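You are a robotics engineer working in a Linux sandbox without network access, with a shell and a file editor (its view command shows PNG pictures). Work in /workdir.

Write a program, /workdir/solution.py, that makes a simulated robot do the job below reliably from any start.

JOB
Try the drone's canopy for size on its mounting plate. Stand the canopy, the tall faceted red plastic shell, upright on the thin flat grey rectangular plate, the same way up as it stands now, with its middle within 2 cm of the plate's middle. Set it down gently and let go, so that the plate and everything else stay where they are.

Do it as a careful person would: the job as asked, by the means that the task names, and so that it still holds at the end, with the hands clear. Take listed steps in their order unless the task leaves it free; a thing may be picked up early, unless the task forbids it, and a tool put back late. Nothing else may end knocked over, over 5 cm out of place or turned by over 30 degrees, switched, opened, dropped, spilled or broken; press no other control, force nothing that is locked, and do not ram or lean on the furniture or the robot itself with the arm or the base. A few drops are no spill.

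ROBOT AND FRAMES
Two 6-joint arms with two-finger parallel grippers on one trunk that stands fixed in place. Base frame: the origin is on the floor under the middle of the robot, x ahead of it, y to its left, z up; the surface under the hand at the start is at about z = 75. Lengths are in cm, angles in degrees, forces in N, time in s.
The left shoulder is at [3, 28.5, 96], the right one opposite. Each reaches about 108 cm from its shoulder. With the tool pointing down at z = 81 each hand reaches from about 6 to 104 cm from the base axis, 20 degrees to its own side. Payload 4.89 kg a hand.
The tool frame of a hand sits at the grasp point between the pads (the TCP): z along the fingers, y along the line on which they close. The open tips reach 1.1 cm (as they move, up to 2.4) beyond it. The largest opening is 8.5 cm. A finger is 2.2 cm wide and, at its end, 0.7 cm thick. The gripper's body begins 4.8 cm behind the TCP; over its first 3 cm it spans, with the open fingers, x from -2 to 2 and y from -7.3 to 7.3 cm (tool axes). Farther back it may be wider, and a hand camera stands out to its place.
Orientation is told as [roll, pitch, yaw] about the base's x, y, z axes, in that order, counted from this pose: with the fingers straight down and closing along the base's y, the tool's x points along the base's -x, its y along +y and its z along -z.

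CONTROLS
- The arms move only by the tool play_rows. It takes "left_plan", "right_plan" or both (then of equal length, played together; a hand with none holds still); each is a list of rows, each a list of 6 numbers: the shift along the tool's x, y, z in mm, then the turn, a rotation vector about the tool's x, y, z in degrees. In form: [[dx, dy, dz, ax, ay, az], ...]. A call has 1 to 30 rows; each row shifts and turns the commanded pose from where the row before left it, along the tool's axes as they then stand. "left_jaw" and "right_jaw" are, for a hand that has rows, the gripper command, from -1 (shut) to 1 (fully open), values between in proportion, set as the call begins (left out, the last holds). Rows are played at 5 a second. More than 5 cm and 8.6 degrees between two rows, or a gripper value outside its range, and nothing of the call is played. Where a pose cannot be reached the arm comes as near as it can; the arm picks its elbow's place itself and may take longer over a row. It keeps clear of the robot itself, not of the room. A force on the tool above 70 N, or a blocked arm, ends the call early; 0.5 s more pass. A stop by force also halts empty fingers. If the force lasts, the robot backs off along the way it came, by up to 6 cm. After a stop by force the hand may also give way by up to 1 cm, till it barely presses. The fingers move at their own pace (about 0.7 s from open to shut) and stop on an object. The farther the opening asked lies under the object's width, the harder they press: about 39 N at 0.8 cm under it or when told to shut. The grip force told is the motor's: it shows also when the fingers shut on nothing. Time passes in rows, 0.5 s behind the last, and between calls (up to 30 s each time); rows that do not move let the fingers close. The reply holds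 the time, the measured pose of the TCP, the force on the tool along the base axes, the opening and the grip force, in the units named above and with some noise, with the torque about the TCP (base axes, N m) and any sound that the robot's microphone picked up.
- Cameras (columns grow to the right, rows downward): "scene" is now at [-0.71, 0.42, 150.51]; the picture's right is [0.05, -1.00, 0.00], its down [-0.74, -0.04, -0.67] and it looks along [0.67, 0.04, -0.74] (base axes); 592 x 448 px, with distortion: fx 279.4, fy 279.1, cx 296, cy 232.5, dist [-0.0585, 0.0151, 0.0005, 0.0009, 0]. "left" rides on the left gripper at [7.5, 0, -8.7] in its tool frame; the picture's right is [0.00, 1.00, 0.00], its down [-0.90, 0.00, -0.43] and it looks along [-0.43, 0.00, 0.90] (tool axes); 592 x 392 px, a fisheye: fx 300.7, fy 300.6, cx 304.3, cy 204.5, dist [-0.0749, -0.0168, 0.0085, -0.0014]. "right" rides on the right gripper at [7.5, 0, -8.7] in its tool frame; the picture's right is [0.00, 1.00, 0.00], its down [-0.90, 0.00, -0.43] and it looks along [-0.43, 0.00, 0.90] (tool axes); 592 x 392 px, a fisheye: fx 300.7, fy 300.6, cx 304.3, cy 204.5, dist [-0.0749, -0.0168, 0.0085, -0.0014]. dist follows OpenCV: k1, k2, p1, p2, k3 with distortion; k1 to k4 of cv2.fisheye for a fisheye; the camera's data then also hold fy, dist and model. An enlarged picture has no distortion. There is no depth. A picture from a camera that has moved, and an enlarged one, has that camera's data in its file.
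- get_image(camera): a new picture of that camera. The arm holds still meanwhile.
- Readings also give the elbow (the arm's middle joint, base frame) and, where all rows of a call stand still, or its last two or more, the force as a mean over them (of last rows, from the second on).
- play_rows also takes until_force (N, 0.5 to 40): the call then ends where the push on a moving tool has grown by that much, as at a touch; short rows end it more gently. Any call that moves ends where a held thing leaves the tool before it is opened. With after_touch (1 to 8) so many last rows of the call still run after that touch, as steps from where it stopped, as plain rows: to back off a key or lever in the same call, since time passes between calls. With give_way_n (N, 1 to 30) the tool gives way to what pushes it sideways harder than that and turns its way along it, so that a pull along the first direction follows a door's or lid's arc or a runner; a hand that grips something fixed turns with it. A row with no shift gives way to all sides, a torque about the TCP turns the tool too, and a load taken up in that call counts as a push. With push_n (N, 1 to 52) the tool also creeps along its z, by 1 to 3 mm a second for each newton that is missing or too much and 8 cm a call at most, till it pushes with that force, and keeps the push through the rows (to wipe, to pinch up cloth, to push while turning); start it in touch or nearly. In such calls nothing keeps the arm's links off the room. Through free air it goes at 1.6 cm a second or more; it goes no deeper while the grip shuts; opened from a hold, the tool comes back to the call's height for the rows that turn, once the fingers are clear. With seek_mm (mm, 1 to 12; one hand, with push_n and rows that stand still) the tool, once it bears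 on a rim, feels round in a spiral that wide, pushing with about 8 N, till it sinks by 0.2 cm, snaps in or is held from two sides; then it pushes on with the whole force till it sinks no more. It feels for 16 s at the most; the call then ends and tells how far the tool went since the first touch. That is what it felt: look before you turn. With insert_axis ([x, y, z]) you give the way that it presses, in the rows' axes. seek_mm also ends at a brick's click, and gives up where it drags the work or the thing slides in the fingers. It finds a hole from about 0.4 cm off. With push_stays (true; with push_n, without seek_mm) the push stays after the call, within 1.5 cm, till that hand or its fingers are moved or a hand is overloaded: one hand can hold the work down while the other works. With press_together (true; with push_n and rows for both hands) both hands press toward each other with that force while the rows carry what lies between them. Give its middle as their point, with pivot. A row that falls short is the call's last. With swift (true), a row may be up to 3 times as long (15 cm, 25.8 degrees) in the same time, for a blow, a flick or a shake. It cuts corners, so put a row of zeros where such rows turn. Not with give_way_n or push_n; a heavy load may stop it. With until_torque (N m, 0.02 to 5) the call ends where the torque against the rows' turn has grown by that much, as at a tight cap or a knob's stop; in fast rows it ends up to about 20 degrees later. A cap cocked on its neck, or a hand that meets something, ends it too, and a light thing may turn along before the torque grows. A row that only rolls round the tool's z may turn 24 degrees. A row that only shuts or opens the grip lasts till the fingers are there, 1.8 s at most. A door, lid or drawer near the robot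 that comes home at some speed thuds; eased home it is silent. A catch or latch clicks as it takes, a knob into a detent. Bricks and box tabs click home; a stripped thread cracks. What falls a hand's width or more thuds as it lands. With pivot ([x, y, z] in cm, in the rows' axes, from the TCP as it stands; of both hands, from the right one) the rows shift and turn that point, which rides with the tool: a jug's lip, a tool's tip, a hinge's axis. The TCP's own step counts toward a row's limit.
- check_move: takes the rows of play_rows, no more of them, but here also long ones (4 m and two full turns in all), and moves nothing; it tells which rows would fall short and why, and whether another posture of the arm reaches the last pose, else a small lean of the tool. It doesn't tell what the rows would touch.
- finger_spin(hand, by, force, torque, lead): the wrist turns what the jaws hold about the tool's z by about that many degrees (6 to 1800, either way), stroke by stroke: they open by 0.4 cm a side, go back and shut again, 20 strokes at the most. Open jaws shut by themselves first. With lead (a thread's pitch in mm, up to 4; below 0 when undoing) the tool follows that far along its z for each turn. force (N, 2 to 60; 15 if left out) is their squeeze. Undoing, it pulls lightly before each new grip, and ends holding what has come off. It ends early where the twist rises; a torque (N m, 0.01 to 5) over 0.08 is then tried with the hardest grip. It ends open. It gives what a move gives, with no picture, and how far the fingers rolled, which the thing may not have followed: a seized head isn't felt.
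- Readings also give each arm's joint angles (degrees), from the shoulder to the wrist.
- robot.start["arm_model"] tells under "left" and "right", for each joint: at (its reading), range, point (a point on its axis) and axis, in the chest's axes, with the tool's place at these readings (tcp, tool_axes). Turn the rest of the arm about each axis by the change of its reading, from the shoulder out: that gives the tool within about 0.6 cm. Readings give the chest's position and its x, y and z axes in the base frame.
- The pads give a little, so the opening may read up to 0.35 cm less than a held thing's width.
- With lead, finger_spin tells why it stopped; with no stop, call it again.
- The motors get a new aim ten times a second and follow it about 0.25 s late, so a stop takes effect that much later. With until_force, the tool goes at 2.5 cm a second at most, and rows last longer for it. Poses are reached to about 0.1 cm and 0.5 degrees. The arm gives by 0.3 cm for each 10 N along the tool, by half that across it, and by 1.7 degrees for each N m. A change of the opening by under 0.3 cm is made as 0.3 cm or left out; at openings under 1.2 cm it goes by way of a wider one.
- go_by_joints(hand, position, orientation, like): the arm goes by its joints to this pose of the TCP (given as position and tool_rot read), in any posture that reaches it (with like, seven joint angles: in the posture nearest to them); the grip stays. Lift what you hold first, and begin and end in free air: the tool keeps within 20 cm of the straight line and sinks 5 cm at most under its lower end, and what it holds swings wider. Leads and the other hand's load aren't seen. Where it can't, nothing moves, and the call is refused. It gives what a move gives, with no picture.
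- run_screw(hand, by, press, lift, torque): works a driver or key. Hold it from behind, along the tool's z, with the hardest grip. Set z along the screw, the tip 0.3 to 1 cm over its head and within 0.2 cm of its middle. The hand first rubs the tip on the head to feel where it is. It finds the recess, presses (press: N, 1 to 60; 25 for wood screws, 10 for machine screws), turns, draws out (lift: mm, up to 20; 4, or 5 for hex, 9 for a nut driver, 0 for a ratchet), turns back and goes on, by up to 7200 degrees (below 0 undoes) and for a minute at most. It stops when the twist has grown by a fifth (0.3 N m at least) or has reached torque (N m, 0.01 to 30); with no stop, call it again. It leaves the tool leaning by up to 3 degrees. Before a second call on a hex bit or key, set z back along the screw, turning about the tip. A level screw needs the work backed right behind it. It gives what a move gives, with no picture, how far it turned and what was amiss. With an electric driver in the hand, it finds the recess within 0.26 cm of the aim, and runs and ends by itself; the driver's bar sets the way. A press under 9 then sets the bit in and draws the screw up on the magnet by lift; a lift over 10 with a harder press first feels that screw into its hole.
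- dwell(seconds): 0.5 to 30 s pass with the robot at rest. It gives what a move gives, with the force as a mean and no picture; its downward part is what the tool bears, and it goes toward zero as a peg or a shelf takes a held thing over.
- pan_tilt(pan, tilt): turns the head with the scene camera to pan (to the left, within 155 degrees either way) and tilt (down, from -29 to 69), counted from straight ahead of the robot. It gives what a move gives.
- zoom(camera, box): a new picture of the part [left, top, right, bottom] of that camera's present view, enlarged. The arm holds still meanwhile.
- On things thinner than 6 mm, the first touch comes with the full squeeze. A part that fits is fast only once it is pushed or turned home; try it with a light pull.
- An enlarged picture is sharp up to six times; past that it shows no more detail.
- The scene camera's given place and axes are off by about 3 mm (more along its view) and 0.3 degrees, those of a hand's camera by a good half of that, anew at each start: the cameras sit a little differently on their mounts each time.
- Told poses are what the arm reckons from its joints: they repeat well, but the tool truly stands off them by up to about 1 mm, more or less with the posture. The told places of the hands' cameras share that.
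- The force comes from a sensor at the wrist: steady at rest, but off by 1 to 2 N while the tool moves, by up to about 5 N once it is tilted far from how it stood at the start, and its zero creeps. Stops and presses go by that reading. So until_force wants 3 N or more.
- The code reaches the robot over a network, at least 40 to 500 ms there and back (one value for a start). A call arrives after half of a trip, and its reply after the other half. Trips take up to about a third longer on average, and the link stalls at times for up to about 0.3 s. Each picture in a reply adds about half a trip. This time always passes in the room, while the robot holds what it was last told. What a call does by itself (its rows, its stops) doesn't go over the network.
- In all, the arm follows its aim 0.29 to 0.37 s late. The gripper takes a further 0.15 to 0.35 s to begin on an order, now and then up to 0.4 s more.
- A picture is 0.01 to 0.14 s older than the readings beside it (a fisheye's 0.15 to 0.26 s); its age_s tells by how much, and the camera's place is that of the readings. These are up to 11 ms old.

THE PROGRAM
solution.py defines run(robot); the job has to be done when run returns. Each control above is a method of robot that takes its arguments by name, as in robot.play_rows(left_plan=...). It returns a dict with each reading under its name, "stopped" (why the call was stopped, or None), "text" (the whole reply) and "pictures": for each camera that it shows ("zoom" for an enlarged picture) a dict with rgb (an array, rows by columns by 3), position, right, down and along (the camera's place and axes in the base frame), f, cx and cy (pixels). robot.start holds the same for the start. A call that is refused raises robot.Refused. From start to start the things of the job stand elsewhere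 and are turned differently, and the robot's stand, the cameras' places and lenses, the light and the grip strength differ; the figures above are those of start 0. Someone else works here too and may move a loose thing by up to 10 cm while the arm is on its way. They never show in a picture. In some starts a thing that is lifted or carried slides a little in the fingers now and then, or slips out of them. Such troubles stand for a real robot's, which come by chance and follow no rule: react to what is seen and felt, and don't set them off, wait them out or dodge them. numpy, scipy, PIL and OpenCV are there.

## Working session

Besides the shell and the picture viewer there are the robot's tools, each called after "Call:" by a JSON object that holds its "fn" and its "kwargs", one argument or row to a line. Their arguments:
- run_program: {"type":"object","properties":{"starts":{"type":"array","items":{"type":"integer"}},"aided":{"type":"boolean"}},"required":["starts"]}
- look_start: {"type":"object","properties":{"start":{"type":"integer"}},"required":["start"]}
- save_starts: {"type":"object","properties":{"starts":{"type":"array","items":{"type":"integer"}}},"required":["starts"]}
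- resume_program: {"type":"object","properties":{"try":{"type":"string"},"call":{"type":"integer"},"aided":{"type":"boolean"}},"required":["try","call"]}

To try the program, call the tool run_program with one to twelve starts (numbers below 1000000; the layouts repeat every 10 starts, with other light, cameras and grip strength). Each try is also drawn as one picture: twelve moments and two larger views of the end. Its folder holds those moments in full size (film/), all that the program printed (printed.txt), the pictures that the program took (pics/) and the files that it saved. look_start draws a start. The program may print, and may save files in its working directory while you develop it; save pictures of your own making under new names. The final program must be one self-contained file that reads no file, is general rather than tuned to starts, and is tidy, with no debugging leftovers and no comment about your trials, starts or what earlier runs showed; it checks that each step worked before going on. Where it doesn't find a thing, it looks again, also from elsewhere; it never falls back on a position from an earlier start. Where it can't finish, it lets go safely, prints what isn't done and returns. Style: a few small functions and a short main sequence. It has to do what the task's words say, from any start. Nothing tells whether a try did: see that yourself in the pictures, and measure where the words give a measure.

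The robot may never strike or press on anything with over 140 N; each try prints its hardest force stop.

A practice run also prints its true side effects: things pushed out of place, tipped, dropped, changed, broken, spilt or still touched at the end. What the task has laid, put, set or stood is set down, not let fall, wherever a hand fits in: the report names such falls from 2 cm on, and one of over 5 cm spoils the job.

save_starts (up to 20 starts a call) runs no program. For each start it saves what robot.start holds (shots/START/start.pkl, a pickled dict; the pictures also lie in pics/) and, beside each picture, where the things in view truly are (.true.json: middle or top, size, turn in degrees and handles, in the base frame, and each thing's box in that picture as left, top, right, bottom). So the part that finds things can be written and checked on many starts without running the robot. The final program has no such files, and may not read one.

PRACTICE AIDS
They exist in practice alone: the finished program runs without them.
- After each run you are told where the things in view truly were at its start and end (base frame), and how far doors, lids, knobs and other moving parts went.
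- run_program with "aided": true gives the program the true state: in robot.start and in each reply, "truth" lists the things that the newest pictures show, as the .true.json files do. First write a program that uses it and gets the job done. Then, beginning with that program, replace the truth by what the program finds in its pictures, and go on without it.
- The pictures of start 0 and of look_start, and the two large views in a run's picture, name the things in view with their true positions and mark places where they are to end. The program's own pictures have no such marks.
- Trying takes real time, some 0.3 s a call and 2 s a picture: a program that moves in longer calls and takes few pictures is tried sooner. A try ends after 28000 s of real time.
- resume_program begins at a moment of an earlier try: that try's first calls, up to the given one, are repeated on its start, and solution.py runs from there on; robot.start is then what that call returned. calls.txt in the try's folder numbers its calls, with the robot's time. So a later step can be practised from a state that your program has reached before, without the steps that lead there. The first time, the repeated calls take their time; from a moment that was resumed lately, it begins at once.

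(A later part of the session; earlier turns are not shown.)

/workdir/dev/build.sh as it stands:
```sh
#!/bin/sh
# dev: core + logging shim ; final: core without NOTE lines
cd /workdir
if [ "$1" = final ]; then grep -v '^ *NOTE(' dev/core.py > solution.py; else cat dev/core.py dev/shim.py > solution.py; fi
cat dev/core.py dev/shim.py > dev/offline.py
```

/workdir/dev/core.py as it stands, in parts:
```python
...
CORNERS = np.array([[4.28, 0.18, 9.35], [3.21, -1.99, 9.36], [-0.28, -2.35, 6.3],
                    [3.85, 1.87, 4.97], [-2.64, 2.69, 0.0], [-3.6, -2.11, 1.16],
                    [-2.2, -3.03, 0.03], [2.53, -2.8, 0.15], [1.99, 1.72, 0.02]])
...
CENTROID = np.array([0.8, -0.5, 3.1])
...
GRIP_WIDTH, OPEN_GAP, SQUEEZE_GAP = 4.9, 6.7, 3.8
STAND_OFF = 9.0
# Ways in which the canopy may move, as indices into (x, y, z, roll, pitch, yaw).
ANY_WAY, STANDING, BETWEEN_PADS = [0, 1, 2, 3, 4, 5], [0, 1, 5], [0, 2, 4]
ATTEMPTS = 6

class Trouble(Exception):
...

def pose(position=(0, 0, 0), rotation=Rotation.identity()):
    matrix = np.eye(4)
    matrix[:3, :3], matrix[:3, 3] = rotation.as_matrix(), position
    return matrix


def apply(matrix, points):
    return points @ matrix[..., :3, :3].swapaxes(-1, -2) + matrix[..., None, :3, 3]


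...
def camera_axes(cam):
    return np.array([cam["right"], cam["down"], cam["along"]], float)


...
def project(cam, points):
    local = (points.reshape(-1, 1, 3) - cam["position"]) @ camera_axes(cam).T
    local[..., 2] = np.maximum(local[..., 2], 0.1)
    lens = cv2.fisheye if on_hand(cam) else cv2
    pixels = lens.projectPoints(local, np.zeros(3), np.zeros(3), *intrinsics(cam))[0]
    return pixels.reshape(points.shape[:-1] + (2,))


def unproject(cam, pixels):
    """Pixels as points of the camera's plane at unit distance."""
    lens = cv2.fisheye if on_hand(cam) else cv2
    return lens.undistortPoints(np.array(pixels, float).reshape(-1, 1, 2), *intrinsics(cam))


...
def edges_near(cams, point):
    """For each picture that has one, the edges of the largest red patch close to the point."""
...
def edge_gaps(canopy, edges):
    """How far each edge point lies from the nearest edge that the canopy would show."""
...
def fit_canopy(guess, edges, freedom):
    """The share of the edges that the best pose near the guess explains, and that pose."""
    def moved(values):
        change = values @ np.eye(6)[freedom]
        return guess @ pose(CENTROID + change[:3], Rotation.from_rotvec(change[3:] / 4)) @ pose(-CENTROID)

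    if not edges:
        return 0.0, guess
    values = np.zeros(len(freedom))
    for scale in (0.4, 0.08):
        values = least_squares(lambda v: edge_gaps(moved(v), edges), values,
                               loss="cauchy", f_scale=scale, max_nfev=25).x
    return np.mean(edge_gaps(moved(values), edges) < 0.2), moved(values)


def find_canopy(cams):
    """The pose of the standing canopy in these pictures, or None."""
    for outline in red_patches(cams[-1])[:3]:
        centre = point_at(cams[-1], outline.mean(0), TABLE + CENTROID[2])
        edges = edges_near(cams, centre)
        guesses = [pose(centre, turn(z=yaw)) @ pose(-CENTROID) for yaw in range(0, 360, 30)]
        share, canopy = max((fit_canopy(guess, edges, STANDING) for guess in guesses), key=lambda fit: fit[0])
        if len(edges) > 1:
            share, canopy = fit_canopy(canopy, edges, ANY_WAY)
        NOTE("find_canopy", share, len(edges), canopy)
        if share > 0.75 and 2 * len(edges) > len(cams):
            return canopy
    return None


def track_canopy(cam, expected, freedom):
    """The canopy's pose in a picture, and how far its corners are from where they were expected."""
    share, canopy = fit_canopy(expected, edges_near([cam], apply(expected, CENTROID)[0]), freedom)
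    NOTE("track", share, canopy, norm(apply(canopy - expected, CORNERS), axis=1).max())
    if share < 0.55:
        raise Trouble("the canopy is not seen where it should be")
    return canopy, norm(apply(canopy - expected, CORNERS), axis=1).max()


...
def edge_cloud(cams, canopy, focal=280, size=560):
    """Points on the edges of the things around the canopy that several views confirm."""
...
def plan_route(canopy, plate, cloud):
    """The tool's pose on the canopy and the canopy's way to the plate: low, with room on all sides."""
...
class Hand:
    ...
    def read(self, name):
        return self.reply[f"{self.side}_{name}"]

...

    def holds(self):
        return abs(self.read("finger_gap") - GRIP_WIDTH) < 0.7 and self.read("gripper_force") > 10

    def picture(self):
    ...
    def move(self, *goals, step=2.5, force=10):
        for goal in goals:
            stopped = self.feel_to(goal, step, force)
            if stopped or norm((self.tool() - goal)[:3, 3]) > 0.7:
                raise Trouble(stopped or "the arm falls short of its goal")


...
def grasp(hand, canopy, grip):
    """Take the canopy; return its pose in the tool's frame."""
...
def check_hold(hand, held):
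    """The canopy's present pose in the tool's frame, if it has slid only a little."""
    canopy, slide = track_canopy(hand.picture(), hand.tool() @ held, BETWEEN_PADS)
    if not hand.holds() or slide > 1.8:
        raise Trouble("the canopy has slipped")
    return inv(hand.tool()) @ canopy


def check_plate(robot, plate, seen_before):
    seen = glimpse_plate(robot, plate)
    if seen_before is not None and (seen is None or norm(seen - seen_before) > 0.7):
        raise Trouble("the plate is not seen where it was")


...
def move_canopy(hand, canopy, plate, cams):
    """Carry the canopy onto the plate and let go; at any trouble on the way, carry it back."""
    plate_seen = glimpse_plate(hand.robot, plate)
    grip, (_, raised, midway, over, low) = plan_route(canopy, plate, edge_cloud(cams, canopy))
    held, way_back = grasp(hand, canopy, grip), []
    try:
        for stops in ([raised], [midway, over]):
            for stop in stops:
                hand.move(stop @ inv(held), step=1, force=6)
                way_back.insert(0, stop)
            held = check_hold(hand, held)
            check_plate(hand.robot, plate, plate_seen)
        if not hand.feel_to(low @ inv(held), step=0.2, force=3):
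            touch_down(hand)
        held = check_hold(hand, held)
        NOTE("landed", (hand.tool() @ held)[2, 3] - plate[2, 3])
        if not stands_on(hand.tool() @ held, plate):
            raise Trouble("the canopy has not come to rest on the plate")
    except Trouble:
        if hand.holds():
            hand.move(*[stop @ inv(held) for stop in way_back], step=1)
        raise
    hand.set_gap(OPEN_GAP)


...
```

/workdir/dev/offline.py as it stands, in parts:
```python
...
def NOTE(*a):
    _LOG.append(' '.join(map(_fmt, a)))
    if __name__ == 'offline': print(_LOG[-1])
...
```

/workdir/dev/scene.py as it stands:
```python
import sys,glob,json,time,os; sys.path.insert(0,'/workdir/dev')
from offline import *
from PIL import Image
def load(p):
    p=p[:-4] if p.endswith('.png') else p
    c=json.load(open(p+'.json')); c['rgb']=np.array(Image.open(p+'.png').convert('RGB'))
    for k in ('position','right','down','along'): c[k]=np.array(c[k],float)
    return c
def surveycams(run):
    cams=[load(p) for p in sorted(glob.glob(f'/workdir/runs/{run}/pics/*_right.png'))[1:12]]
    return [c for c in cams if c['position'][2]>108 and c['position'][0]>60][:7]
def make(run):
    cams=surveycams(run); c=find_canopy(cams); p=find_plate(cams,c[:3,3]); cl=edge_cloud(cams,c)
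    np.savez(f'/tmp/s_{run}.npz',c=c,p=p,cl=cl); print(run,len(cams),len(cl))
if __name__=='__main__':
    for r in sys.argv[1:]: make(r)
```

```bash
cd /workdir && python3 - <<'EOF'
s=open('dev/core.py').read()
s=s.replace('''# Ways in which the canopy may move, as indices into (x, y, z, roll, pitch, yaw).
ANY_WAY, STANDING, BETWEEN_PADS = [0, 1, 2, 3, 4, 5], [0, 1, 5], [0, 2, 4]
''','''# How freely the canopy may move: one row for each likely step in (x, y, z, roll, pitch, yaw), turns as cm at 4 cm.
ANY_WAY = 5 * np.eye(6)
STANDING = ANY_WAY[[0, 1, 5]]
BETWEEN_PADS = np.diag([0.7, 0.15, 0.7, 0.15, 0.5, 0.2])
''')
s=s.replace('''        change = values @ np.eye(6)[freedom]
''','''        change = values @ freedom
''')
s=s.replace('''    if not edges:
        return 0.0, guess
    values = np.zeros(len(freedom))
    for scale in (0.4, 0.08):
        values = least_squares(lambda v: edge_gaps(moved(v), edges), values,
                               loss="cauchy", f_scale=scale, max_nfev=25).x
''','''    def misfit(values, scale):
        return np.r_[np.sqrt(np.log1p((edge_gaps(moved(values), edges) / scale) ** 2)), 3 * values]

    if not edges:
        return 0.0, guess
    values = np.zeros(len(freedom))
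    for scale in (0.4, 0.08):
        values = least_squares(misfit, values, args=(scale,), max_nfev=25).x
''')
open('dev/core.py','w').write(s)
EOF
dev/build.sh; cd dev; cat > t32.py <<'EOF'
from scene import *
import offline as O
O.NOTE=lambda *a:None
np.set_printoptions(linewidth=220,suppress=True)
def campose(c):
    M=np.eye(4); M[:3,:3]=camera_axes(c).T; M[:3,3]=c['position']; return M
def delta(a,b):
    D=pose(-CENTROID)@inv(a)@b@pose(CENTROID); return np.r_[D[:3,3].round(2),Rotation.from_matrix(D[:3,:3]).as_rotvec(degrees=True).round(1)]
for run in sys.argv[1:]:
    c=np.load(f'/tmp/s_{run}.npz')['c']
    fs=sorted(glob.glob(f'/workdir/runs/{run}/pics/*_right.png'))[8:]
    cams=[]
    for f in fs:
        cam=load(f)
        if cam['position'][2]>105: break
        cams.append((f[-13:-10],cam))
    print(run); held=None
    for i,(n,cam) in enumerate(cams):
        if i<2: fr=STANDING; g=c
        elif i==2: fr=ANY_WAY; g=c
        else: fr=BETWEEN_PADS; g=campose(cam)@held
        sh,f=fit_canopy(g,edges_near([cam],apply(g,CENTROID)[0]),fr)
        if i==2: first=inv(campose(cam))@f
        held=inv(campose(cam))@f
        print('  ',n,round(sh,2),delta(c,f) if i<3 else delta(first,held))
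EOF
python3 t32.py 010_start0 010_start7 011_start10 011_start11 011_start12; time python3 -c "
from scene import *
for r in ('011_start10','011_start11','007_start4'): find_canopy(surveycams(r))"
```

```text
010_start0
   031 1.0 [-0.09 -0.05  0.   -0.   -0.   -0.1 ]
   033 0.99 [-0.12 -0.08  0.   -0.   -0.    0.1 ]
   036 0.97 [-0.06 -0.06 -0.04 -0.1  -0.3   0.4 ]
   038 0.92 [ 0.    0.   -0.01  0.    0.    0.  ]
   042 0.8 [ 0.01 -0.01 -0.03 -0.   -0.2   0.  ]
   046 0.83 [ 0.02  0.   -0.02  0.1  -0.3   0.2 ]
010_start7
   030 0.97 [ 0.06 -0.03 -0.    0.    0.   -0.2 ]
   032 0.97 [ 0.09 -0.06  0.    0.    0.    0.1 ]
   035 0.94 [ 0.09 -0.13  0.08 -0.2  -0.6  -0.1 ]
   037 0.84 [ 0.    0.    0.03  0.   -0.1   0.2 ]
   041 0.83 [-0.38 -0.08 -0.53 -0.1  -2.    2.3 ]
   045 0.77 [-0.39 -0.09 -0.59 -0.   -1.7   2.7 ]
011_start10
   032 0.98 [-0.01  0.08 -0.    0.   -0.   -0.1 ]
   035 0.96 [-0.03  0.09  0.    0.   -0.    0.2 ]
   037 0.96 [-0.04 -0.18 -0.01  0.2  -0.5  -1.6 ]
   040 0.92 [ 0.   0.  -0.   0.   0.   0.1]
   046 0.88 [ 0.01 -0.02 -0.01 -0.1  -0.3   0.2 ]
   052 0.86 [ 0.08 -0.03 -0.   -0.1  -1.2   0.  ]
011_start11
   031 0.99 [-0.13  0.05  0.    0.    0.   -0.  ]
   034 0.95 [-0.21  0.04  0.    0.    0.    0.2 ]
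   036 0.94 [-0.18 -0.02 -0.08  0.2  -0.1  -0.3 ]
   039 0.9 [ 0.02 -0.   -0.01  0.1  -0.2   0.2 ]
   045 0.74 [ 0.02 -0.02 -0.01 -0.3  -0.4  -0.2 ]
   051 0.77 [-0.06 -0.08 -0.14 -1.1  -0.6   2.4 ]
011_start12
   031 0.99 [-0.07  0.    0.   -0.   -0.   -0.1 ]
   033 0.97 [-0.09  0.01 -0.   -0.   -0.    0.1 ]
   036 0.92 [-0.07  0.13  0.06 -0.4  -0.1   0.9 ]
find_canopy 0.95 7 [96.6  -8.53 75.07] [-0.3  0.3 44.6]
find_canopy 0.96 7 [101.34  -3.46  75.46] [-0.   0.2 44.6]
find_canopy 0.95 7 [101.1   -3.34  75.11] [ 0.   0.9 45.2]
real	0m14.089s
user	0m14.147s
sys	0m0.136s
```

```bash
cd /workdir && python3 - <<'EOF'
s=open('dev/core.py').read()
s=s.replace('''def find_canopy(cams):''','''def filled(canopy, edges):
    """How much of the canopy's outline the edges enclose, on average over the pictures."""
    def area(points):
        return cv2.contourArea(cv2.convexHull(np.float32(points)))

    return np.mean([area(points) / area(unproject(cam, project(cam, apply(canopy, CORNERS)))) for cam, points in edges])


def find_canopy(cams):''')
s=s.replace('''        NOTE("find_canopy", share, len(edges), canopy)
        if share > 0.75 and 2 * len(edges) > len(cams):''','''        NOTE("find_canopy", share, len(edges), filled(canopy, edges) if edges else 0, canopy)
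        if share > 0.75 and 2 * len(edges) > len(cams) and filled(canopy, edges) > 0.6:''')
s=s.replace("if share < 0.55:","if share < 0.5:")
s=s.replace('''    def holds(self):
        return abs(self.read("finger_gap") - GRIP_WIDTH) < 0.7 and self.read("gripper_force") > 10
''','''    def holds(self):
        return self.read("gripper_force") > 10
''')
s=s.replace('''    grip, (_, raised, midway, over, low) = plan_route(canopy, plate, edge_cloud(cams, canopy))
    held, way_back = grasp(hand, canopy, grip), []
    try:
        for stops in ([raised], [midway, over]):
            for stop in stops:
                hand.move(stop @ inv(held), step=1, force=6)
                way_back.insert(0, stop)
            held = check_hold(hand, held)
            check_plate(hand.robot, plate, plate_seen)
''','''    grip, (_, *stops, low) = plan_route(canopy, plate, edge_cloud(cams, canopy))
    held, way_back = grasp(hand, canopy, grip), []
    try:
        for stop in stops:
            hand.move(stop @ inv(held), step=0.5, force=6)
            way_back.insert(0, stop)
            held = check_hold(hand, held)
            if len(way_back) in (1, len(stops)):
                check_plate(hand.robot, plate, plate_seen)
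''')
open('dev/core.py','w').write(s)
EOF
dev/build.sh; cd dev; python3 - <<'EOF'
from scene import *
for r in ('011_start12','011_start10','011_start11'):
    for f in sorted(glob.glob(f'/workdir/runs/{r}/pics/*_zoom.png'))[:5 if r[-1]=='2' else 1]:
        print(f[-12:],find_canopy([load(f)]) is not None)
find_canopy(surveycams('011_start12'))
EOF
```

```text
find_canopy 0.96 1 1.06 [96.91 -3.71 75.  ] [ 0.   0.  45.3]
004_zoom.png True
find_canopy 0.93 1 1.05 [96.92 -3.69 75.  ] [ 0.   0.  45.1]
026_zoom.png True
find_canopy 0.45 1 1.05 [98.68 -1.4  75.  ] [   0.     0.  -138.7]
find_canopy 0.92 1 0.08 [77.28  6.57 75.  ] [  0.    0.  -78.2]
find_canopy 0.90 1 0.06 [ 89.47 -11.7   75.  ] [  0.    0.  -17.3]
045_zoom.png False
find_canopy 0.49 1 1.08 [99.55 -1.37 75.  ] [   0.     0.  -115.2]
find_canopy 0.79 1 0.07 [77.83  6.19 75.  ] [  0.    0.  -75.8]
find_canopy 0.84 1 0.06 [82.69  6.11 75.  ] [  0.    0.  -10.4]
070_zoom.png False
find_canopy 0.46 1 0.87 [95.78 -0.63 75.  ] [  0.    0.  -40.8]
find_canopy 0.90 1 0.08 [77.41  6.55 75.  ] [  0.    0.  -79.5]
find_canopy 0.85 1 0.06 [82.67  6.11 75.  ] [  0.    0.  -10.2]
093_zoom.png False
find_canopy 0.93 1 1.02 [95.79 -8.42 75.  ] [ 0.   0.  44.8]
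004_zoom.png True
find_canopy 0.94 1 1.06 [101.34  -3.35  75.  ] [ 0.   0.  44.6]
004_zoom.png True
find_canopy 0.96 7 1.06 [96.14 -3.3  75.32] [-0.   0.5 44.7]
```

Call:
{"fn": "run_program", "kwargs": {
  "starts": [11,12,13,8],
  "aided": true
}}

```text
start 11: the program ran to its end; ended at 508 s after 204 calls; force stops 0; side effects: none; picture: runs/012_start11/film.png
truly, at the start (base frame, cm): red printed canopy middle [101.2, -3.4, 79.7], turned -90.0 degrees; grey mounting plate middle [92.9, -5.2, 75.6], turned -142.0 degrees; red propeller nut middle [68.6, 3.0, 94.7], turned -90.0 degrees; motor bell middle [68.6, 3.0, 92.5], turned to 0.0 degrees (shut 0.0, open 360.0); motor bell middle [68.6, 37.0, 92.5], turned to 0.0 degrees (shut 0.0, open 360.0); iron cord middle [65.0, -31.3, 75.4]; spare radio receiver middle [67.0, 5.6, 76.3], turned -63.0 degrees; tied jumper wire bundle middle [74.7, -10.6, 75.8], turned -90.0 degrees; four-wire signal lead middle [70.7, -6.9, 75.8], turned -90.0 degrees; red battery lead middle [76.7, 21.3, 78.5]; black battery lead middle [76.5, 21.7, 78.3]; soldering iron middle [82.0, -8.8, 76.3], turned -136.0 degrees; soldering station power button middle [80.7, -46.2, 81.4], slid to -0.0 (shut 0.0, open 0.2); five-wire signal lead middle [65.7, -0.6, 75.7], turned -90.0 degrees; quadcopter middle [85.0, 21.4, 83.9], turned -90.0 degrees; flight battery's amber socket middle [76.2, 26.0, 76.6], turned -28.0 degrees
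truly, at the end (base frame, cm): red printed canopy middle [99.7, 0.0, 79.7], turned -91.0 degrees; grey mounting plate middle [92.9, -5.2, 75.6], turned -142.0 degrees; red propeller nut middle [101.4, 3.0, 94.7], turned -90.0 degrees; motor bell middle [101.4, 3.0, 92.5], turned to 0.0 degrees (shut 0.0, open 360.0); tail light button middle [97.5, -13.4, 78.7], slid to -0.0 (shut 0.0, open 0.2); blue painter's tape middle [99.6, -16.0, 80.0], turned -98.0 degrees; red tail light middle [96.5, -10.2, 77.4], turned -100.0 degrees; red propeller nut middle [68.6, 3.0, 94.7], turned -90.0 degrees; motor bell middle [68.6, 3.0, 92.5], turned to 0.0 degrees (shut 0.0, open 360.0); long steel screw middle [89.6, -2.0, 75.7], turned -50.0 degrees; long steel screw middle [90.1, -1.1, 75.7], turned -47.0 degrees; long steel screw middle [90.1, -0.4, 75.7], turned -44.0 degrees; long steel screw middle [90.3, 0.3, 75.7], turned -45.0 degrees; long steel screw middle [90.4, 1.0, 75.7], turned -44.0 degrees; long steel screw middle [90.4, 1.6, 75.7], turned -45.0 degrees; long steel screw middle [90.4, 2.2, 75.7], turned -46.0 degrees
truly, parts that move: motor bell turns from 0 (shut) to 360 (open) degrees: 0 at the start, 0 to 0 on the way, 0 at the end; motor bell turns from 0 (shut) to 360 (open) degrees: 0 at the start, 0 to 0 on the way, 0 at the end; soldering station power button slides from 0 (shut) to 2 (open) mm: -0 at the start, -0 to -0 on the way, -0 at the end; motor bell turns from 0 (shut) to 360 (open) degrees: 0 at the start, 0 to 0 on the way, 0 at the end; tail light button slides from 0 (shut) to 2 (open) mm: -0 at the start, -0 to -0 on the way, -0 at the end; temperature dial turns from -60 (shut) to 60 (open) degrees: -60 at the start, -60 to -60 on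 the way, -60 at the end; 9 mm box's right catch turns from 0 (shut) to 80 (open) degrees: -0 at the start, -0 to -0 on the way, -0 at the end; motor bell turns from 0 (shut) to 360 (open) degrees: 0 at the start, 0 to 0 on the way, 0 at the end
Looking again: the plate is not seen where it was.
Looking again: stopped in row 8 (right hand): the held thing left the tool; the commanded pose is now the measured one.
Looking again: no clear way to the plate is seen.
Looking again: no clear way to the plate is seen.
Looking again: no clear way to the plate is seen.
Not done: the canopy is not seen to stand on the plate.

start 12: the program ran to its end; ended at 145 s after 62 calls; force stops 0; side effects: none; picture: runs/012_start12/film.png
truly, at the start (base frame, cm): red printed canopy middle [96.2, -3.4, 79.7], turned -90.0 degrees; grey mounting plate middle [87.9, -5.2, 75.6], turned -142.0 degrees; red propeller nut middle [63.6, 3.0, 94.7], turned -90.0 degrees; motor bell middle [63.6, 3.0, 92.5], turned to 0.0 degrees (shut 0.0, open 360.0); quadcopter middle [80.0, 21.4, 83.9], turned -90.0 degrees; red propeller nut middle [63.6, 37.0, 94.7], turned -90.0 degrees; motor bell middle [63.6, 37.0, 92.5], turned to 0.0 degrees (shut 0.0, open 360.0); red battery lead middle [71.7, 21.3, 78.5]; black battery lead middle [71.5, 21.7, 78.3]; flight battery middle [77.4, 19.2, 81.4], turned -90.0 degrees; flight battery's amber socket middle [71.2, 26.0, 76.6], turned -28.0 degrees; spare radio receiver middle [62.0, 5.6, 76.3], turned -63.0 degrees; quadcopter's amber plug middle [71.8, 27.2, 76.7], turned -28.0 degrees; red power lead middle [73.2, 29.4, 78.1]; black power lead middle [72.7, 29.8, 78.1]; iron cord middle [60.0, -31.3, 75.4]
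truly, at the end (base frame, cm): red printed canopy middle [87.0, -4.9, 80.4], turned -81.0 degrees; grey mounting plate middle [87.9, -5.2, 75.6], turned -142.0 degrees; red propeller nut middle [63.6, 3.0, 94.7], turned -90.0 degrees; motor bell middle [63.6, 3.0, 92.5], turned to 0.0 degrees (shut 0.0, open 360.0); quadcopter middle [80.0, 21.4, 83.9], turned -90.0 degrees; red propeller nut middle [96.4, 3.0, 94.7], turned -90.0 degrees; motor bell middle [96.4, 3.0, 92.5], turned to 0.0 degrees (shut 0.0, open 360.0); red propeller nut middle [63.6, 37.0, 94.7], turned -90.0 degrees; motor bell middle [63.6, 37.0, 92.5], turned to 0.0 degrees (shut 0.0, open 360.0); red battery lead middle [71.7, 21.3, 78.5]; black battery lead middle [71.5, 21.7, 78.3]; flight battery middle [77.4, 19.2, 81.4], turned -90.0 degrees; blue painter's tape middle [94.6, -16.0, 80.0], turned -98.0 degrees; flight battery's amber socket middle [71.2, 26.0, 76.6], turned -28.0 degrees; red tail light middle [91.5, -10.2, 77.4], turned -100.0 degrees; spare radio receiver middle [62.0, 5.6, 76.3], turned -63.0 degrees
truly, parts that move: motor bell turns from 0 (shut) to 360 (open) degrees: 0 at the start, 0 to 0 on the way, 0 at the end; motor bell turns from 0 (shut) to 360 (open) degrees: 0 at the start, 0 to 0 on the way, 0 at the end; motor bell turns from 0 (shut) to 360 (open) degrees: 0 at the start, 0 to 0 on the way, 0 at the end; tail light button slides from 0 (shut) to 2 (open) mm: -0 at the start, -0 to -0 on the way, -0 at the end; motor bell turns from 0 (shut) to 360 (open) degrees: 0 at the start, 0 to 0 on the way, 0 at the end
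Done: the canopy stands on the plate.

start 13: the program ran to its end; ended at 598 s after 294 calls; force stops 0; side effects: printed canopy tipped; mount plate was pushed out of place; picture: runs/012_start13/film.png
truly, at the start (base frame, cm): red printed canopy middle [96.2, -8.4, 79.7], turned -90.0 degrees; grey mounting plate middle [87.9, -10.2, 75.6], turned -142.0 degrees; red propeller nut middle [63.6, 32.1, 94.7], turned -90.0 degrees; motor bell middle [63.6, 32.1, 92.5], turned to 0.0 degrees (shut 0.0, open 360.0); quadcopter middle [80.0, 16.4, 83.9], turned -90.0 degrees; flight battery middle [77.4, 14.2, 81.4], turned -90.0 degrees; red battery lead middle [71.7, 16.4, 78.5]; black battery lead middle [71.5, 16.7, 78.3]; red power lead middle [73.2, 24.5, 78.1]; black power lead middle [72.7, 24.8, 78.1]; quadcopter's amber plug middle [71.8, 22.2, 76.7], turned -28.0 degrees; flight battery's amber socket middle [71.2, 21.0, 76.6], turned -28.0 degrees; white towel middle [77.2, 14.5, 75.4], its own corners [[69.0, 60.0, 75.3], [47.4, -20.9, 75.3], [85.2, -31.0, 75.3], [107.1, 49.9, 75.3]], 98% lying open; pliers handle middle [66.2, 31.0, 75.9], turned to -0.0 degrees (shut 0.0, open 35.0); red propeller nut middle [63.6, -2.0, 94.7], turned -90.0 degrees; long-nose pliers middle [64.5, 29.4, 75.9], turned -85.0 degrees
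truly, at the end (base frame, cm): red printed canopy middle [87.7, -7.4, 79.1], turned -56.0 degrees; grey mounting plate middle [81.7, -11.3, 75.6], turned -136.0 degrees; red propeller nut middle [63.6, 32.1, 94.7], turned -90.0 degrees; motor bell middle [63.6, 32.0, 92.5], turned to 0.0 degrees (shut 0.0, open 360.0); quadcopter middle [80.0, 16.4, 83.9], turned -90.0 degrees; flight battery middle [77.4, 14.2, 81.4], turned -90.0 degrees; red battery lead middle [71.7, 16.4, 78.5]; black battery lead middle [71.5, 16.7, 78.3]; red power lead middle [73.2, 24.5, 78.1]; black power lead middle [72.7, 24.8, 78.1]; quadcopter's amber plug middle [71.8, 22.2, 76.7], turned -28.0 degrees; flight battery's amber socket middle [71.2, 21.0, 76.6], turned -28.0 degrees; red propeller nut middle [96.4, -2.0, 94.7], turned -90.0 degrees; motor bell middle [96.4, -2.0, 92.5], turned to 0.0 degrees (shut 0.0, open 360.0); red propeller nut middle [63.6, -2.0, 94.7], turned -90.0 degrees; motor bell middle [63.6, -2.0, 92.5], turned to 0.0 degrees (shut 0.0, open 360.0)
truly, parts that move: motor bell turns from 0 (shut) to 360 (open) degrees: 0 at the start, 0 to 0 on the way, 0 at the end; pliers handle turns from 0 (shut) to 35 (open) degrees: -0 at the start, -0 to -0 on the way, -0 at the end; motor bell turns from 0 (shut) to 360 (open) degrees: 0 at the start, 0 to 0 on the way, 0 at the end; motor bell turns from 0 (shut) to 360 (open) degrees: 0 at the start, 0 to 0 on the way, 0 at the end; tail light button slides from 0 (shut) to 2 (open) mm: -0 at the start, -0 to -0 on the way, -0 at the end; motor bell turns from 0 (shut) to 360 (open) degrees: 0 at the start, 0 to 0 on the way, 0 at the end; motor bell turns from 0 (shut) to 360 (open) degrees: 0 at the start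, 0 to 0 on the way, 0 at the end
Looking again: the plate is not seen where it was.
Looking again: the canopy has not come to rest on the plate.
Looking again: the canopy is not seen clearly.
Looking again: the canopy is not seen clearly.
Not done: the canopy is not seen to stand on the plate.

start 8: the program ran to its end; ended at 548 s after 351 calls; force stops 0; side effects: printed canopy tipped; picture: runs/012_start8/film.png
truly, at the start (base frame, cm): red printed canopy middle [96.2, -3.4, 79.7], turned -90.0 degrees; grey mounting plate middle [87.9, -5.2, 75.6], turned -142.0 degrees; iron cord middle [60.0, -31.3, 75.4]; red propeller nut middle [63.6, 3.0, 94.7], turned -90.0 degrees; soldering station power button middle [75.7, -46.2, 81.4], slid to -0.0 (shut 0.0, open 0.2); motor bell middle [63.6, 3.0, 92.5], turned to 0.0 degrees (shut 0.0, open 360.0); temperature dial middle [74.8, -45.4, 77.6], turned to -60.0 degrees (shut -60.0, open 60.0); tied jumper wire bundle middle [69.7, -10.6, 75.8], turned -90.0 degrees; soldering station middle [81.6, -43.0, 79.4], turned -90.0 degrees; four-wire signal lead middle [65.7, -6.9, 75.8], turned -90.0 degrees; soldering iron middle [77.0, -8.8, 76.3], turned -136.0 degrees; iron stand middle [63.0, -52.0, 77.3], turned 0.0 degrees; spare radio receiver middle [62.0, 5.6, 76.3], turned -63.0 degrees; long-nose pliers middle [64.5, 34.4, 75.9], turned -85.0 degrees; red battery lead middle [71.7, 21.3, 78.5]; black battery lead middle [71.5, 21.7, 78.3]
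truly, at the end (base frame, cm): red printed canopy middle [98.1, 4.3, 78.8], turned -75.0 degrees; grey mounting plate middle [87.7, -5.4, 75.6], turned -138.0 degrees; red propeller nut middle [96.4, 3.0, 94.7], turned -90.0 degrees; motor bell middle [96.4, 3.0, 92.5], turned to 0.0 degrees (shut 0.0, open 360.0); blue painter's tape middle [94.6, -16.0, 80.0], turned -98.0 degrees; red tail light middle [90.9, -10.1, 77.4], turned -100.0 degrees; red tape dispenser middle [104.0, -14.9, 77.6], turned -90.0 degrees; red propeller nut middle [63.6, 3.0, 94.7], turned -90.0 degrees; motor bell middle [63.6, 3.0, 92.5], turned to 0.0 degrees (shut 0.0, open 360.0); 9 mm box's right catch middle [112.4, -10.0, 78.9], turned to -0.0 degrees (shut 0.0, open 80.0); black mains adapter middle [107.4, 0.6, 76.9], turned -79.0 degrees; battery leaflet middle [90.6, -24.5, 75.0], its own corners [[88.1, -18.6, 75.0], [85.9, -28.9, 75.0], [93.1, -30.4, 75.0], [95.3, -20.2, 75.0]], 100% lying open; soldering iron middle [77.0, -8.8, 76.3], turned -136.0 degrees; yellow screwdriver middle [78.4, 1.7, 76.2], turned 9.0 degrees; soldering iron instruction sheet middle [108.2, -28.3, 80.8], its own corners [[118.2, -21.3, 80.8], [98.2, -21.3, 80.8], [98.2, -35.3, 80.8], [118.2, -35.3, 80.8]], 100% lying open; 9 mm heat shrink sleeve middle [115.5, -11.7, 78.2], turned -98.0 degrees
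truly, parts that move: soldering station power button slides from 0 (shut) to 2 (open) mm: -0 at the start, -0 to -0 on the way, -0 at the end; motor bell turns from 0 (shut) to 360 (open) degrees: 0 at the start, 0 to 0 on the way, 0 at the end; temperature dial turns from -60 (shut) to 60 (open) degrees: -60 at the start, -60 to -60 on the way, -60 at the end; motor bell turns from 0 (shut) to 360 (open) degrees: 0 at the start, 0 to 0 on the way, 0 at the end; tail light button slides from 0 (shut) to 2 (open) mm: -0 at the start, -0 to -0 on the way, -0 at the end; motor bell turns from 0 (shut) to 360 (open) degrees: 0 at the start, 0 to 0 on the way, 0 at the end; motor bell turns from 0 (shut) to 360 (open) degrees: 0 at the start, 0 to 0 on the way, 0 at the end; 9 mm box's right catch turns from 0 (shut) to 80 (open) degrees: -0 at the start, -0 to -0 on the way, -0 at the end
Looking again: stopped in row 6 (right hand): the held thing left the tool; the commanded pose is now the measured one.
Looking again: the canopy is not seen clearly.
Looking again: the canopy is not seen clearly.
Looking again: the canopy is not seen clearly.
Looking again: the canopy is not seen clearly.
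Looking again: the canopy is not seen clearly.
Not done: the canopy is not seen to stand on the plate.
```

```bash
cd /workdir; f(){ grep -vE "^find_canopy|^stands_on" runs/$1/log.txt | sed 's/stopped in row/STOP/; s/red printed //; s/(right hand): //' | cut -c1-150 | sed -n "$2p"; }; echo 11; f 012_start11 1,62; echo; echo 8; f 012_start8 1,22
```

```text
11
plate 0.49 [92.95 -5.22 75.95] 36
glimpse 0.97 [91.83 -5.08 76.15]
plan 65.98 -0.73 lift 1.90 mid [98.76 -0.2  77.84] [ 7.9 -4.9 45.9] off [-1.21 -0.38] 54.60 [0.3  1.02 0.92]
  24 t 83.80 [98.57, -6.63, 86.9] F [1.7, -0.2, 0.8] gap 6.72 0.00 
track 0.99 [101.17  -3.52  75.45] [ 0.   0.3 44.5] 0.16
  26 t 88.80 [102.88, -2.31, 80.32] F [1.7, 0.5, 0.5] gap 6.72 0.10 
track 0.99 [101.13  -3.55  75.45] [ 0.   0.3 44.6] 0.20
  28 t 92.10 [102.88, -2.31, 80.34] F [1.7, 0.4, 0.7] gap 4.60 39.90 
track 0.97 [101.22  -3.56  75.34] [ 0.1 -0.  44.5] 0.21
  30 t 94.50 [102.99, -2.19, 82.3] F [2.3, -0.1, 1.0] gap 4.60 40.20 
    truth 30 canopy [101.4, -3.4, 81.7] -90.00 1
track 0.95 [101.33  -3.43  77.34] [ 0.5  0.  44.7] 0.06
glimpse 0.98 [92.11 -5.11 76.15]
  34 t 98.40 [100.63, 0.35, 82.88] F [2.7, -0.1, 0.5] gap 4.60 40.40 
    truth 34 canopy [99.0, -0.8, 82.1] -89.00 9
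track 0.95 [98.78 -0.23 77.8 ] [ 7.7 -4.7 46.3] 0.11
  36 t 102.90 [93.57, -1.12, 83.03] F [3.0, 0.3, 2.2] gap 4.60 39.70 
    truth 36 canopy [92.1, -2.4, 82.2] -82.00 9
track 0.77 [91.99 -1.75 77.94] [ 7.2 -6.4 52.7] 0.17
  38 t 105.70 [92.4, -4.3, 82.23] F [2.1, 1.1, 0.3] gap 4.60 39.40 
    truth 38 canopy [91.0, -5.8, 81.6] -81.00 1
track 0.81 [90.98 -5.86 77.26] [-0.1  0.5 54.5] 0.09
glimpse 0.80 [90.95 -5.93 76.15]
  42 t 108.20 [92.38, -4.29, 82.38] F [2.2, 0.5, -0.8] gap 4.60 39.80 
  43 t 110.50 [93.46, -1.08, 82.94] F [2.8, -0.1, 0.4] gap 4.60 40.40 
    truth 43 canopy [92.0, -2.4, 82.1] -82.00 9
  44 t 114.30 [100.62, 0.29, 82.9] F [2.6, 0.3, 0.6] gap 4.60 40.30 
    truth 44 canopy [99.0, -0.8, 82.1] -89.00 9
  45 t 116.70 [103.03, -2.19, 82.36] F [2.0, 0.8, 0.4] gap 4.60 39.40 
    truth 45 canopy [101.4, -3.4, 81.8] -91.00 1
PRINT Looking again: the plate is not seen where it was.
  46 t 120.80 [103.03, -2.21, 80.35] F [2.6, 0.6, 2.0] gap 4.60 39.50 STOP 16 the force on the tool changed by as much as
    truth 46 canopy [101.4, -3.4, 79.7] -90.00 1
  47 t 123.30 [103.03, -2.22, 80.36] F [2.5, 0.7, 1.1] gap 6.76 0.00 
  48 t 127.80 [98.66, -6.4, 87.0] F [2.2, 0.8, 0.1] gap 6.76 0.00 
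plate 0.47 [92.96 -5.17 75.95] 36
glimpse 0.97 [91.76 -5.1  76.15]
plan 62.76 -0.73 lift 1.90 mid [99.03 -0.1  77.84] [ 8.  -5.5 45.7] off [-1.1  -0.18] 54.42 [0.34 0.96 0.89]
  71 t 204.40 [98.72, -6.64, 86.86] F [3.1, 0.1, 0.9] gap 6.76 0.10 
track 0.99 [101.35  -3.5   75.45] [ 0.3 -0.1 44.6] 0.13
  73 t 209.40 [103.09, -2.4, 80.26] F [1.2, 0.8, 1.4] gap 6.76 0.00 
track 0.98 [101.3   -3.49  75.45] [ 0.3 -0.1 44.4] 0.18
  75 t 212.60 [103.07, -2.43, 80.27] F [1.4, 0.9, 1.6] gap 4.63 40.30 
track 0.94 [101.48  -3.59  75.38] [-0.1 -0.4 43.2] 0.23
  77 t 214.80 [103.07, -2.21, 82.22] F [1.9, 0.2, 0.6] gap 4.56 38.20 
    truth 77 canopy [101.5, -3.5, 81.5] -88.00 1
track 0.96 [101.41  -3.56  77.21] [ 0.2  0.5 46.3] 0.32
glimpse 0.98 [92.12 -5.07 76.15]
  81 t 218.30 [101.13, -0.01, 82.88] F [2.4, 0.6, 1.0] gap 3.64 3.30 STOP 8 the held thing left the tool; the commanded 
    truth 81 canopy [99.5, -0.2, 79.9] -92.00 2
PRINT Looking again: STOP 8 the held thing left the tool; the commanded pose is now the measured one.
  82 t 220.80 [101.13, -0.02, 82.9] F [2.6, 0.3, 1.2] gap 6.67 0.10 
    truth 82 canopy [99.7, 0.0, 79.7] -91.00 0
  83 t 225.40 [96.92, -5.4, 88.84] F [1.9, 0.1, 1.2] gap 6.67 0.20 
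plate 0.49 [92.95 -5.17 75.95] 35
glimpse 0.97 [91.75 -5.1  76.15]
plan 357.23 -0.66 lift 2.31 mid [97.05  1.82 78.14] [ 7.2 -2.  45.8] off [-0.65  0.4 ] 58.38 [-1.09  1.35 -1.09]
PRINT Looking again: no clear way to the plate is seen.
plate 0.46 [92.93 -5.16 75.95] 36
glimpse 0.97 [91.79 -5.15 76.15]
plan 222.42 -0.73 lift 2.33 mid [97.23  0.97 78.04] [ 5.7 -1.2 46. ] off [-0.88 -0.15] 58.59 [-0.52  1.11 -0.52]
PRINT Looking again: no clear way to the plate is seen.

8
plate 0.46 [88.04 -5.21 75.65] 37
glimpse 0.98 [86.34 -5.17 75.85]
plan 159.76 -0.73 lift 3.94 mid [94.67 -3.83 79.05] [ 0.1  0.2 46.6] off [-1.26 -0.32] 54.91 [ 0.39 -0.28  0.61]
  24 t 79.20 [93.7, -6.57, 86.48] F [-0.9, -0.2, 0.3] gap 6.72 0.10 
track 0.98 [96.39 -3.52 75.11] [ 0.2  0.3 44.8] 0.07
  26 t 83.80 [97.99, -2.25, 79.97] F [-0.9, 0.0, 0.0] gap 6.72 0.10 
track 0.99 [96.39 -3.55 75.11] [ 0.2  0.3 45. ] 0.10
  28 t 86.60 [97.98, -2.25, 79.97] F [-1.2, -0.4, -0.3] gap 4.67 22.20 
track 0.97 [96.48 -3.61 75.08] [ 0.4  0.  44.4] 0.25
  30 t 89.20 [97.91, -1.96, 83.94] F [-0.8, -0.3, -0.9] gap 4.67 23.00 
    truth 30 canopy [96.3, -3.2, 83.7] -90.00 0
track 0.95 [96.46 -3.36 79.03] [-0.   0.  44.9] 0.07
glimpse 0.98 [86.62 -5.18 75.85]
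  34 t 91.40 [96.11, -2.46, 83.95] F [-0.2, 0.0, -0.2] gap 4.67 22.30 
    truth 34 canopy [94.5, -3.8, 83.7] -88.00 1
track 0.88 [94.65 -3.91 79.07] [ 0.2  0.5 46.9] 0.05
  36 t 93.30 [93.38, -2.98, 83.9] F [-0.1, -0.5, 0.3] gap 3.81 0.10 STOP 6 the held thing left the tool; the commanded 
    truth 36 canopy [98.1, 4.3, 78.8] -75.00 69
    truth 36 grey mounting plate [87.7, -5.4, 75.6] -138.00 0
    truth 36 red tail light [90.9, -10.1, 77.4] -100.00 30
PRINT Looking again: STOP 6 the held thing left the tool; the commanded pose is now the measured one.
  37 t 95.50 [93.37, -2.99, 83.9] F [-0.5, -0.5, 0.3] gap 6.72 0.00 
```

```bash
cd /workdir; f(){ grep -vE "^find_canopy" runs/$1/log.txt | sed 's/stopped in row/STOP/; s/red printed //; s/(right hand): //' | cut -c1-150 | sed -n "$2p"; }; echo 13; f 012_start13 1,105
```

```text
13
plate 0.44 [ 87.67 -10.28  75.8 ] 35
stands_on [ 7.91 -3.37 -0.79] 8.60 0.65
glimpse 0.98 [ 86.7  -10.66  76.  ]
plan 46.93 -0.73 lift 1.59 mid [93.53 -5.24 77.29] [ 8.  -4.7 46.1] off [-1.13 -0.3 ] 54.67 [0.36 1.1  0.95]
  24 t 84.00 [93.37, -11.58, 86.71] F [-0.1, -0.1, 2.9] gap 6.73 0.10 
track 0.99 [96.08 -8.54 75.21] [ 0.2  0.6 44.8] 0.05
  26 t 88.80 [97.61, -7.33, 80.02] F [-0.3, -0.6, 3.0] gap 6.73 0.10 
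track 0.89 [96.1  -8.58 75.21] [ 0.2  0.6 44.9] 0.10
  28 t 91.60 [97.61, -7.35, 80.01] F [-0.2, -0.6, 3.2] gap 4.69 24.10 
track 0.89 [96.1  -8.51 75.27] [ 0.2  0.1 44.8] 0.10
  30 t 93.80 [97.6, -7.34, 81.52] F [0.0, 0.0, 2.3] gap 4.69 24.40 
    truth 30 canopy [96.2, -8.4, 81.2] -90.00 1
track 0.94 [96.08 -8.5  76.79] [ 0.3  0.4 45.2] 0.07
glimpse 0.98 [ 86.92 -10.61  76.  ]
  34 t 97.10 [95.25, -4.79, 82.14] F [-0.4, -0.3, 3.3] gap 4.12 16.80 
    truth 34 canopy [93.6, -5.2, 80.1] -94.00 7
track 0.88 [93.47 -4.78 75.82] [ 6.4 -4.  41.4] 1.74
  36 t 101.40 [88.4, -6.58, 83.54] F [-0.7, -0.1, 3.1] gap 4.12 17.70 
    truth 36 canopy [86.9, -7.2, 81.5] -83.00 9
    truth 36 grey mounting plate [83.5, -11.1, 75.9] -136.00 6
track 0.82 [86.64 -6.75 77.22] [ 7.  -4.8 51.3] 0.22
  38 t 104.10 [87.25, -9.68, 83.14] F [-0.7, 0.5, 2.9] gap 4.12 17.20 
    truth 38 canopy [85.9, -10.7, 81.2] -80.00 0
    truth 38 soldering iron [76.9, -13.7, 76.3] -134.00 24
track 0.81 [ 85.8  -10.82  76.7 ] [ 0.2  0.1 55. ] 0.15
glimpse 0.53 [ 86.47 -11.34  76.  ]
  42 t 106.10 [87.27, -9.56, 83.26] F [-0.7, 0.3, 2.7] gap 4.12 17.70 
    truth 42 canopy [85.9, -10.5, 81.3] -80.00 0
  43 t 108.20 [88.46, -6.69, 83.77] F [-1.0, 0.0, 3.0] gap 4.12 17.90 
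    truth 43 canopy [87.0, -7.3, 81.7] -81.00 9
  44 t 112.00 [95.44, -5.32, 83.7] F [-1.1, 0.1, 2.9] gap 4.12 16.90 
    truth 44 canopy [93.8, -5.8, 81.7] -89.00 9
  45 t 114.20 [97.64, -7.64, 83.18] F [-0.3, 0.3, 2.7] gap 4.12 17.10 
    truth 45 canopy [96.1, -8.4, 81.2] -90.00 1
PRINT Looking again: the plate is not seen where it was.
  46 t 117.60 [97.75, -7.64, 81.7] F [-0.1, -0.1, 4.1] gap 4.12 17.00 STOP 13 the force on the tool changed by as much as
    truth 46 canopy [96.2, -8.4, 79.7] -90.00 1
  47 t 120.00 [97.75, -7.64, 81.7] F [-0.3, -0.2, 3.2] gap 6.73 0.00 
  48 t 124.60 [93.94, -12.55, 88.24] F [-0.3, -0.3, 2.9] gap 6.73 0.00 
plate 0.42 [ 83.28 -11.38  76.25] 46
stands_on [10.91 -7.2  -1.22] 13.07 0.70
glimpse 0.72 [ 82.29 -11.42  76.45]
plan 71.44 -0.73 lift 2.82 mid [93.02 -6.17 78.44] [ 6.6 -3.5 45.3] off [-0.63 -0.22] 49.65 [0.24 2.37 0.91]
  71 t 198.60 [93.24, -11.69, 86.63] F [-0.3, -0.1, 3.2] gap 6.73 0.00 
track 0.94 [96.03 -8.55 75.23] [ 0.3  0.7 44.5] 0.06
  73 t 203.40 [97.52, -7.43, 79.99] F [-0.1, 0.1, 2.5] gap 6.73 0.00 
track 0.89 [96.05 -8.62 75.23] [ 0.3  0.7 44.8] 0.10
  75 t 206.50 [97.53, -7.4, 79.99] F [-0.2, -0.1, 2.7] gap 4.72 24.80 
track 0.90 [96.06 -8.51 75.29] [ 0.6  0.2 44.9] 0.12
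  77 t 209.10 [97.53, -7.41, 82.69] F [-0.1, 0.0, 1.8] gap 4.72 24.50 
    truth 77 canopy [96.2, -8.4, 82.4] -90.00 0
track 0.84 [96.11 -8.48 78.03] [ 0.2 -0.1 44.7] 0.09
glimpse 0.74 [ 82.49 -11.87  76.45]
  81 t 212.20 [94.57, -5.66, 83.19] F [0.0, 0.0, 2.9] gap 4.72 24.60 
    truth 81 canopy [93.2, -6.6, 82.8] -89.00 7
track 0.89 [92.92 -6.25 78.44] [ 7.2 -3.  45.8] 0.10
  83 t 217.20 [85.37, -7.59, 83.21] F [-0.5, -0.2, 3.0] gap 4.69 24.10 
    truth 83 canopy [84.0, -8.7, 82.7] -85.00 7
track 0.76 [84.06 -7.98 78.2 ] [ 6.1 -6.4 48.9] 0.48
  85 t 220.10 [83.54, -10.6, 82.91] F [-0.1, -0.1, 2.3] gap 4.69 23.30 
    truth 85 canopy [82.2, -11.8, 82.6] -85.00 3
track 0.76 [ 82.09 -12.02  78.15] [-0.   2.1 49.8] 0.38
glimpse 0.64 [ 81.67 -12.63  76.45]
  89 t 223.10 [83.81, -10.39, 82.23] F [0.3, 0.4, 3.8] gap 4.69 24.10 STOP 7 the force on the tool changed by as much as 
    truth 89 canopy [82.5, -11.6, 81.9] -85.00 1
    truth 89 soldering iron [76.9, -13.8, 76.3] -134.00 29
track 0.82 [ 82.36 -11.8   77.44] [-0.   1.5 49.4] 0.13
landed 0.99
stands_on [-0.81  0.38  0.99] 0.90 1.48
  91 t 224.50 [83.62, -10.43, 82.83] F [-0.6, 0.0, 2.0] gap 4.69 23.60 
    truth 91 canopy [82.3, -11.6, 82.4] -85.00 0
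    truth 91 soldering iron [76.9, -13.7, 76.3] -134.00 25
  92 t 226.80 [85.41, -7.61, 83.37] F [-0.9, -0.3, 2.9] gap 4.69 23.60 
    truth 92 canopy [84.1, -8.7, 82.9] -86.00 8
  93 t 231.40 [94.6, -5.53, 83.33] F [-0.6, -0.2, 2.4] gap 4.69 23.50 
    truth 93 canopy [93.2, -6.6, 82.8] -89.00 7
  94 t 233.70 [97.57, -7.29, 82.88] F [-0.3, 0.0, 2.2] gap 4.69 23.20 
    truth 94 canopy [96.2, -8.4, 82.5] -90.00 1
PRINT Looking again: the canopy has not come to rest on the plate.
  95 t 238.80 [97.62, -7.36, 80.12] F [0.1, -0.4, 3.3] gap 4.69 23.60 STOP 22 the force on the tool changed by as much as
    truth 95 canopy [96.2, -8.4, 79.7] -90.00 1
  96 t 241.30 [97.61, -7.36, 80.13] F [-0.3, -0.4, 2.3] gap 6.77 0.00 
  97 t 245.80 [93.2, -11.46, 86.77] F [0.1, -0.2, 2.4] gap 6.77 0.10 
plate 0.45 [ 83.3  -11.35  76.25] 46
stands_on [10.93 -7.19 -1.26] 13.08 0.92
glimpse 0.71 [ 82.31 -11.37  76.45]
plan 76.32 -0.73 lift 2.06 mid [92.87 -5.41 77.74] [ 8.  -4.4 45.9] off [-0.63 -0.22] 54.47 [0.09 2.36 0.76]
  120 t 313.40 [93.44, -11.62, 86.72] F [0.0, -0.3, 2.7] gap 6.77 0.00 
track 0.99 [96.01 -8.57 75.19] [ 0.1  0.9 44.4] 0.05
  122 t 318.10 [97.6, -7.3, 79.92] F [-0.2, 0.0, 2.3] gap 6.77 0.00 
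track 0.96 [96.05 -8.6  75.19] [ 0.1  0.9 44.7] 0.10
  124 t 321.10 [97.6, -7.32, 79.92] F [-0.3, -0.1, 2.4] gap 4.72 24.50 
track 0.93 [96.05 -8.5  75.3 ] [ 0.   0.  44.7] 0.20
  126 t 323.10 [97.7, -7.29, 81.87] F [-0.4, 0.2, 1.5] gap 4.72 24.80 
    truth 126 canopy [96.2, -8.4, 81.7] -90.00 1
track 0.86 [96.09 -8.54 77.26] [ 0.1  0.7 44.3] 0.06
glimpse 0.75 [ 82.51 -11.83  76.45]
  130 t 326.40 [94.57, -4.87, 82.41] F [-0.4, -0.3, 2.3] gap 4.72 23.70 
    truth 130 canopy [93.1, -6.0, 82.1] -89.00 9
track 0.94 [92.77 -5.43 77.71] [ 8.4 -4.  46.5] 0.06
  132 t 331.40 [85.34, -6.84, 82.51] F [-0.7, 0.2, 2.9] gap 4.55 18.80 
    truth 132 canopy [83.8, -8.3, 81.5] -80.00 9
track 0.76 [83.65 -7.73 77.17] [ 6.4 -6.6 54.2] 0.76
  134 t 334.10 [83.86, -9.94, 82.42] F [-0.3, 0.9, 3.2] gap 4.55 18.10 
    truth 134 canopy [82.3, -11.6, 81.6] -80.00 1
```

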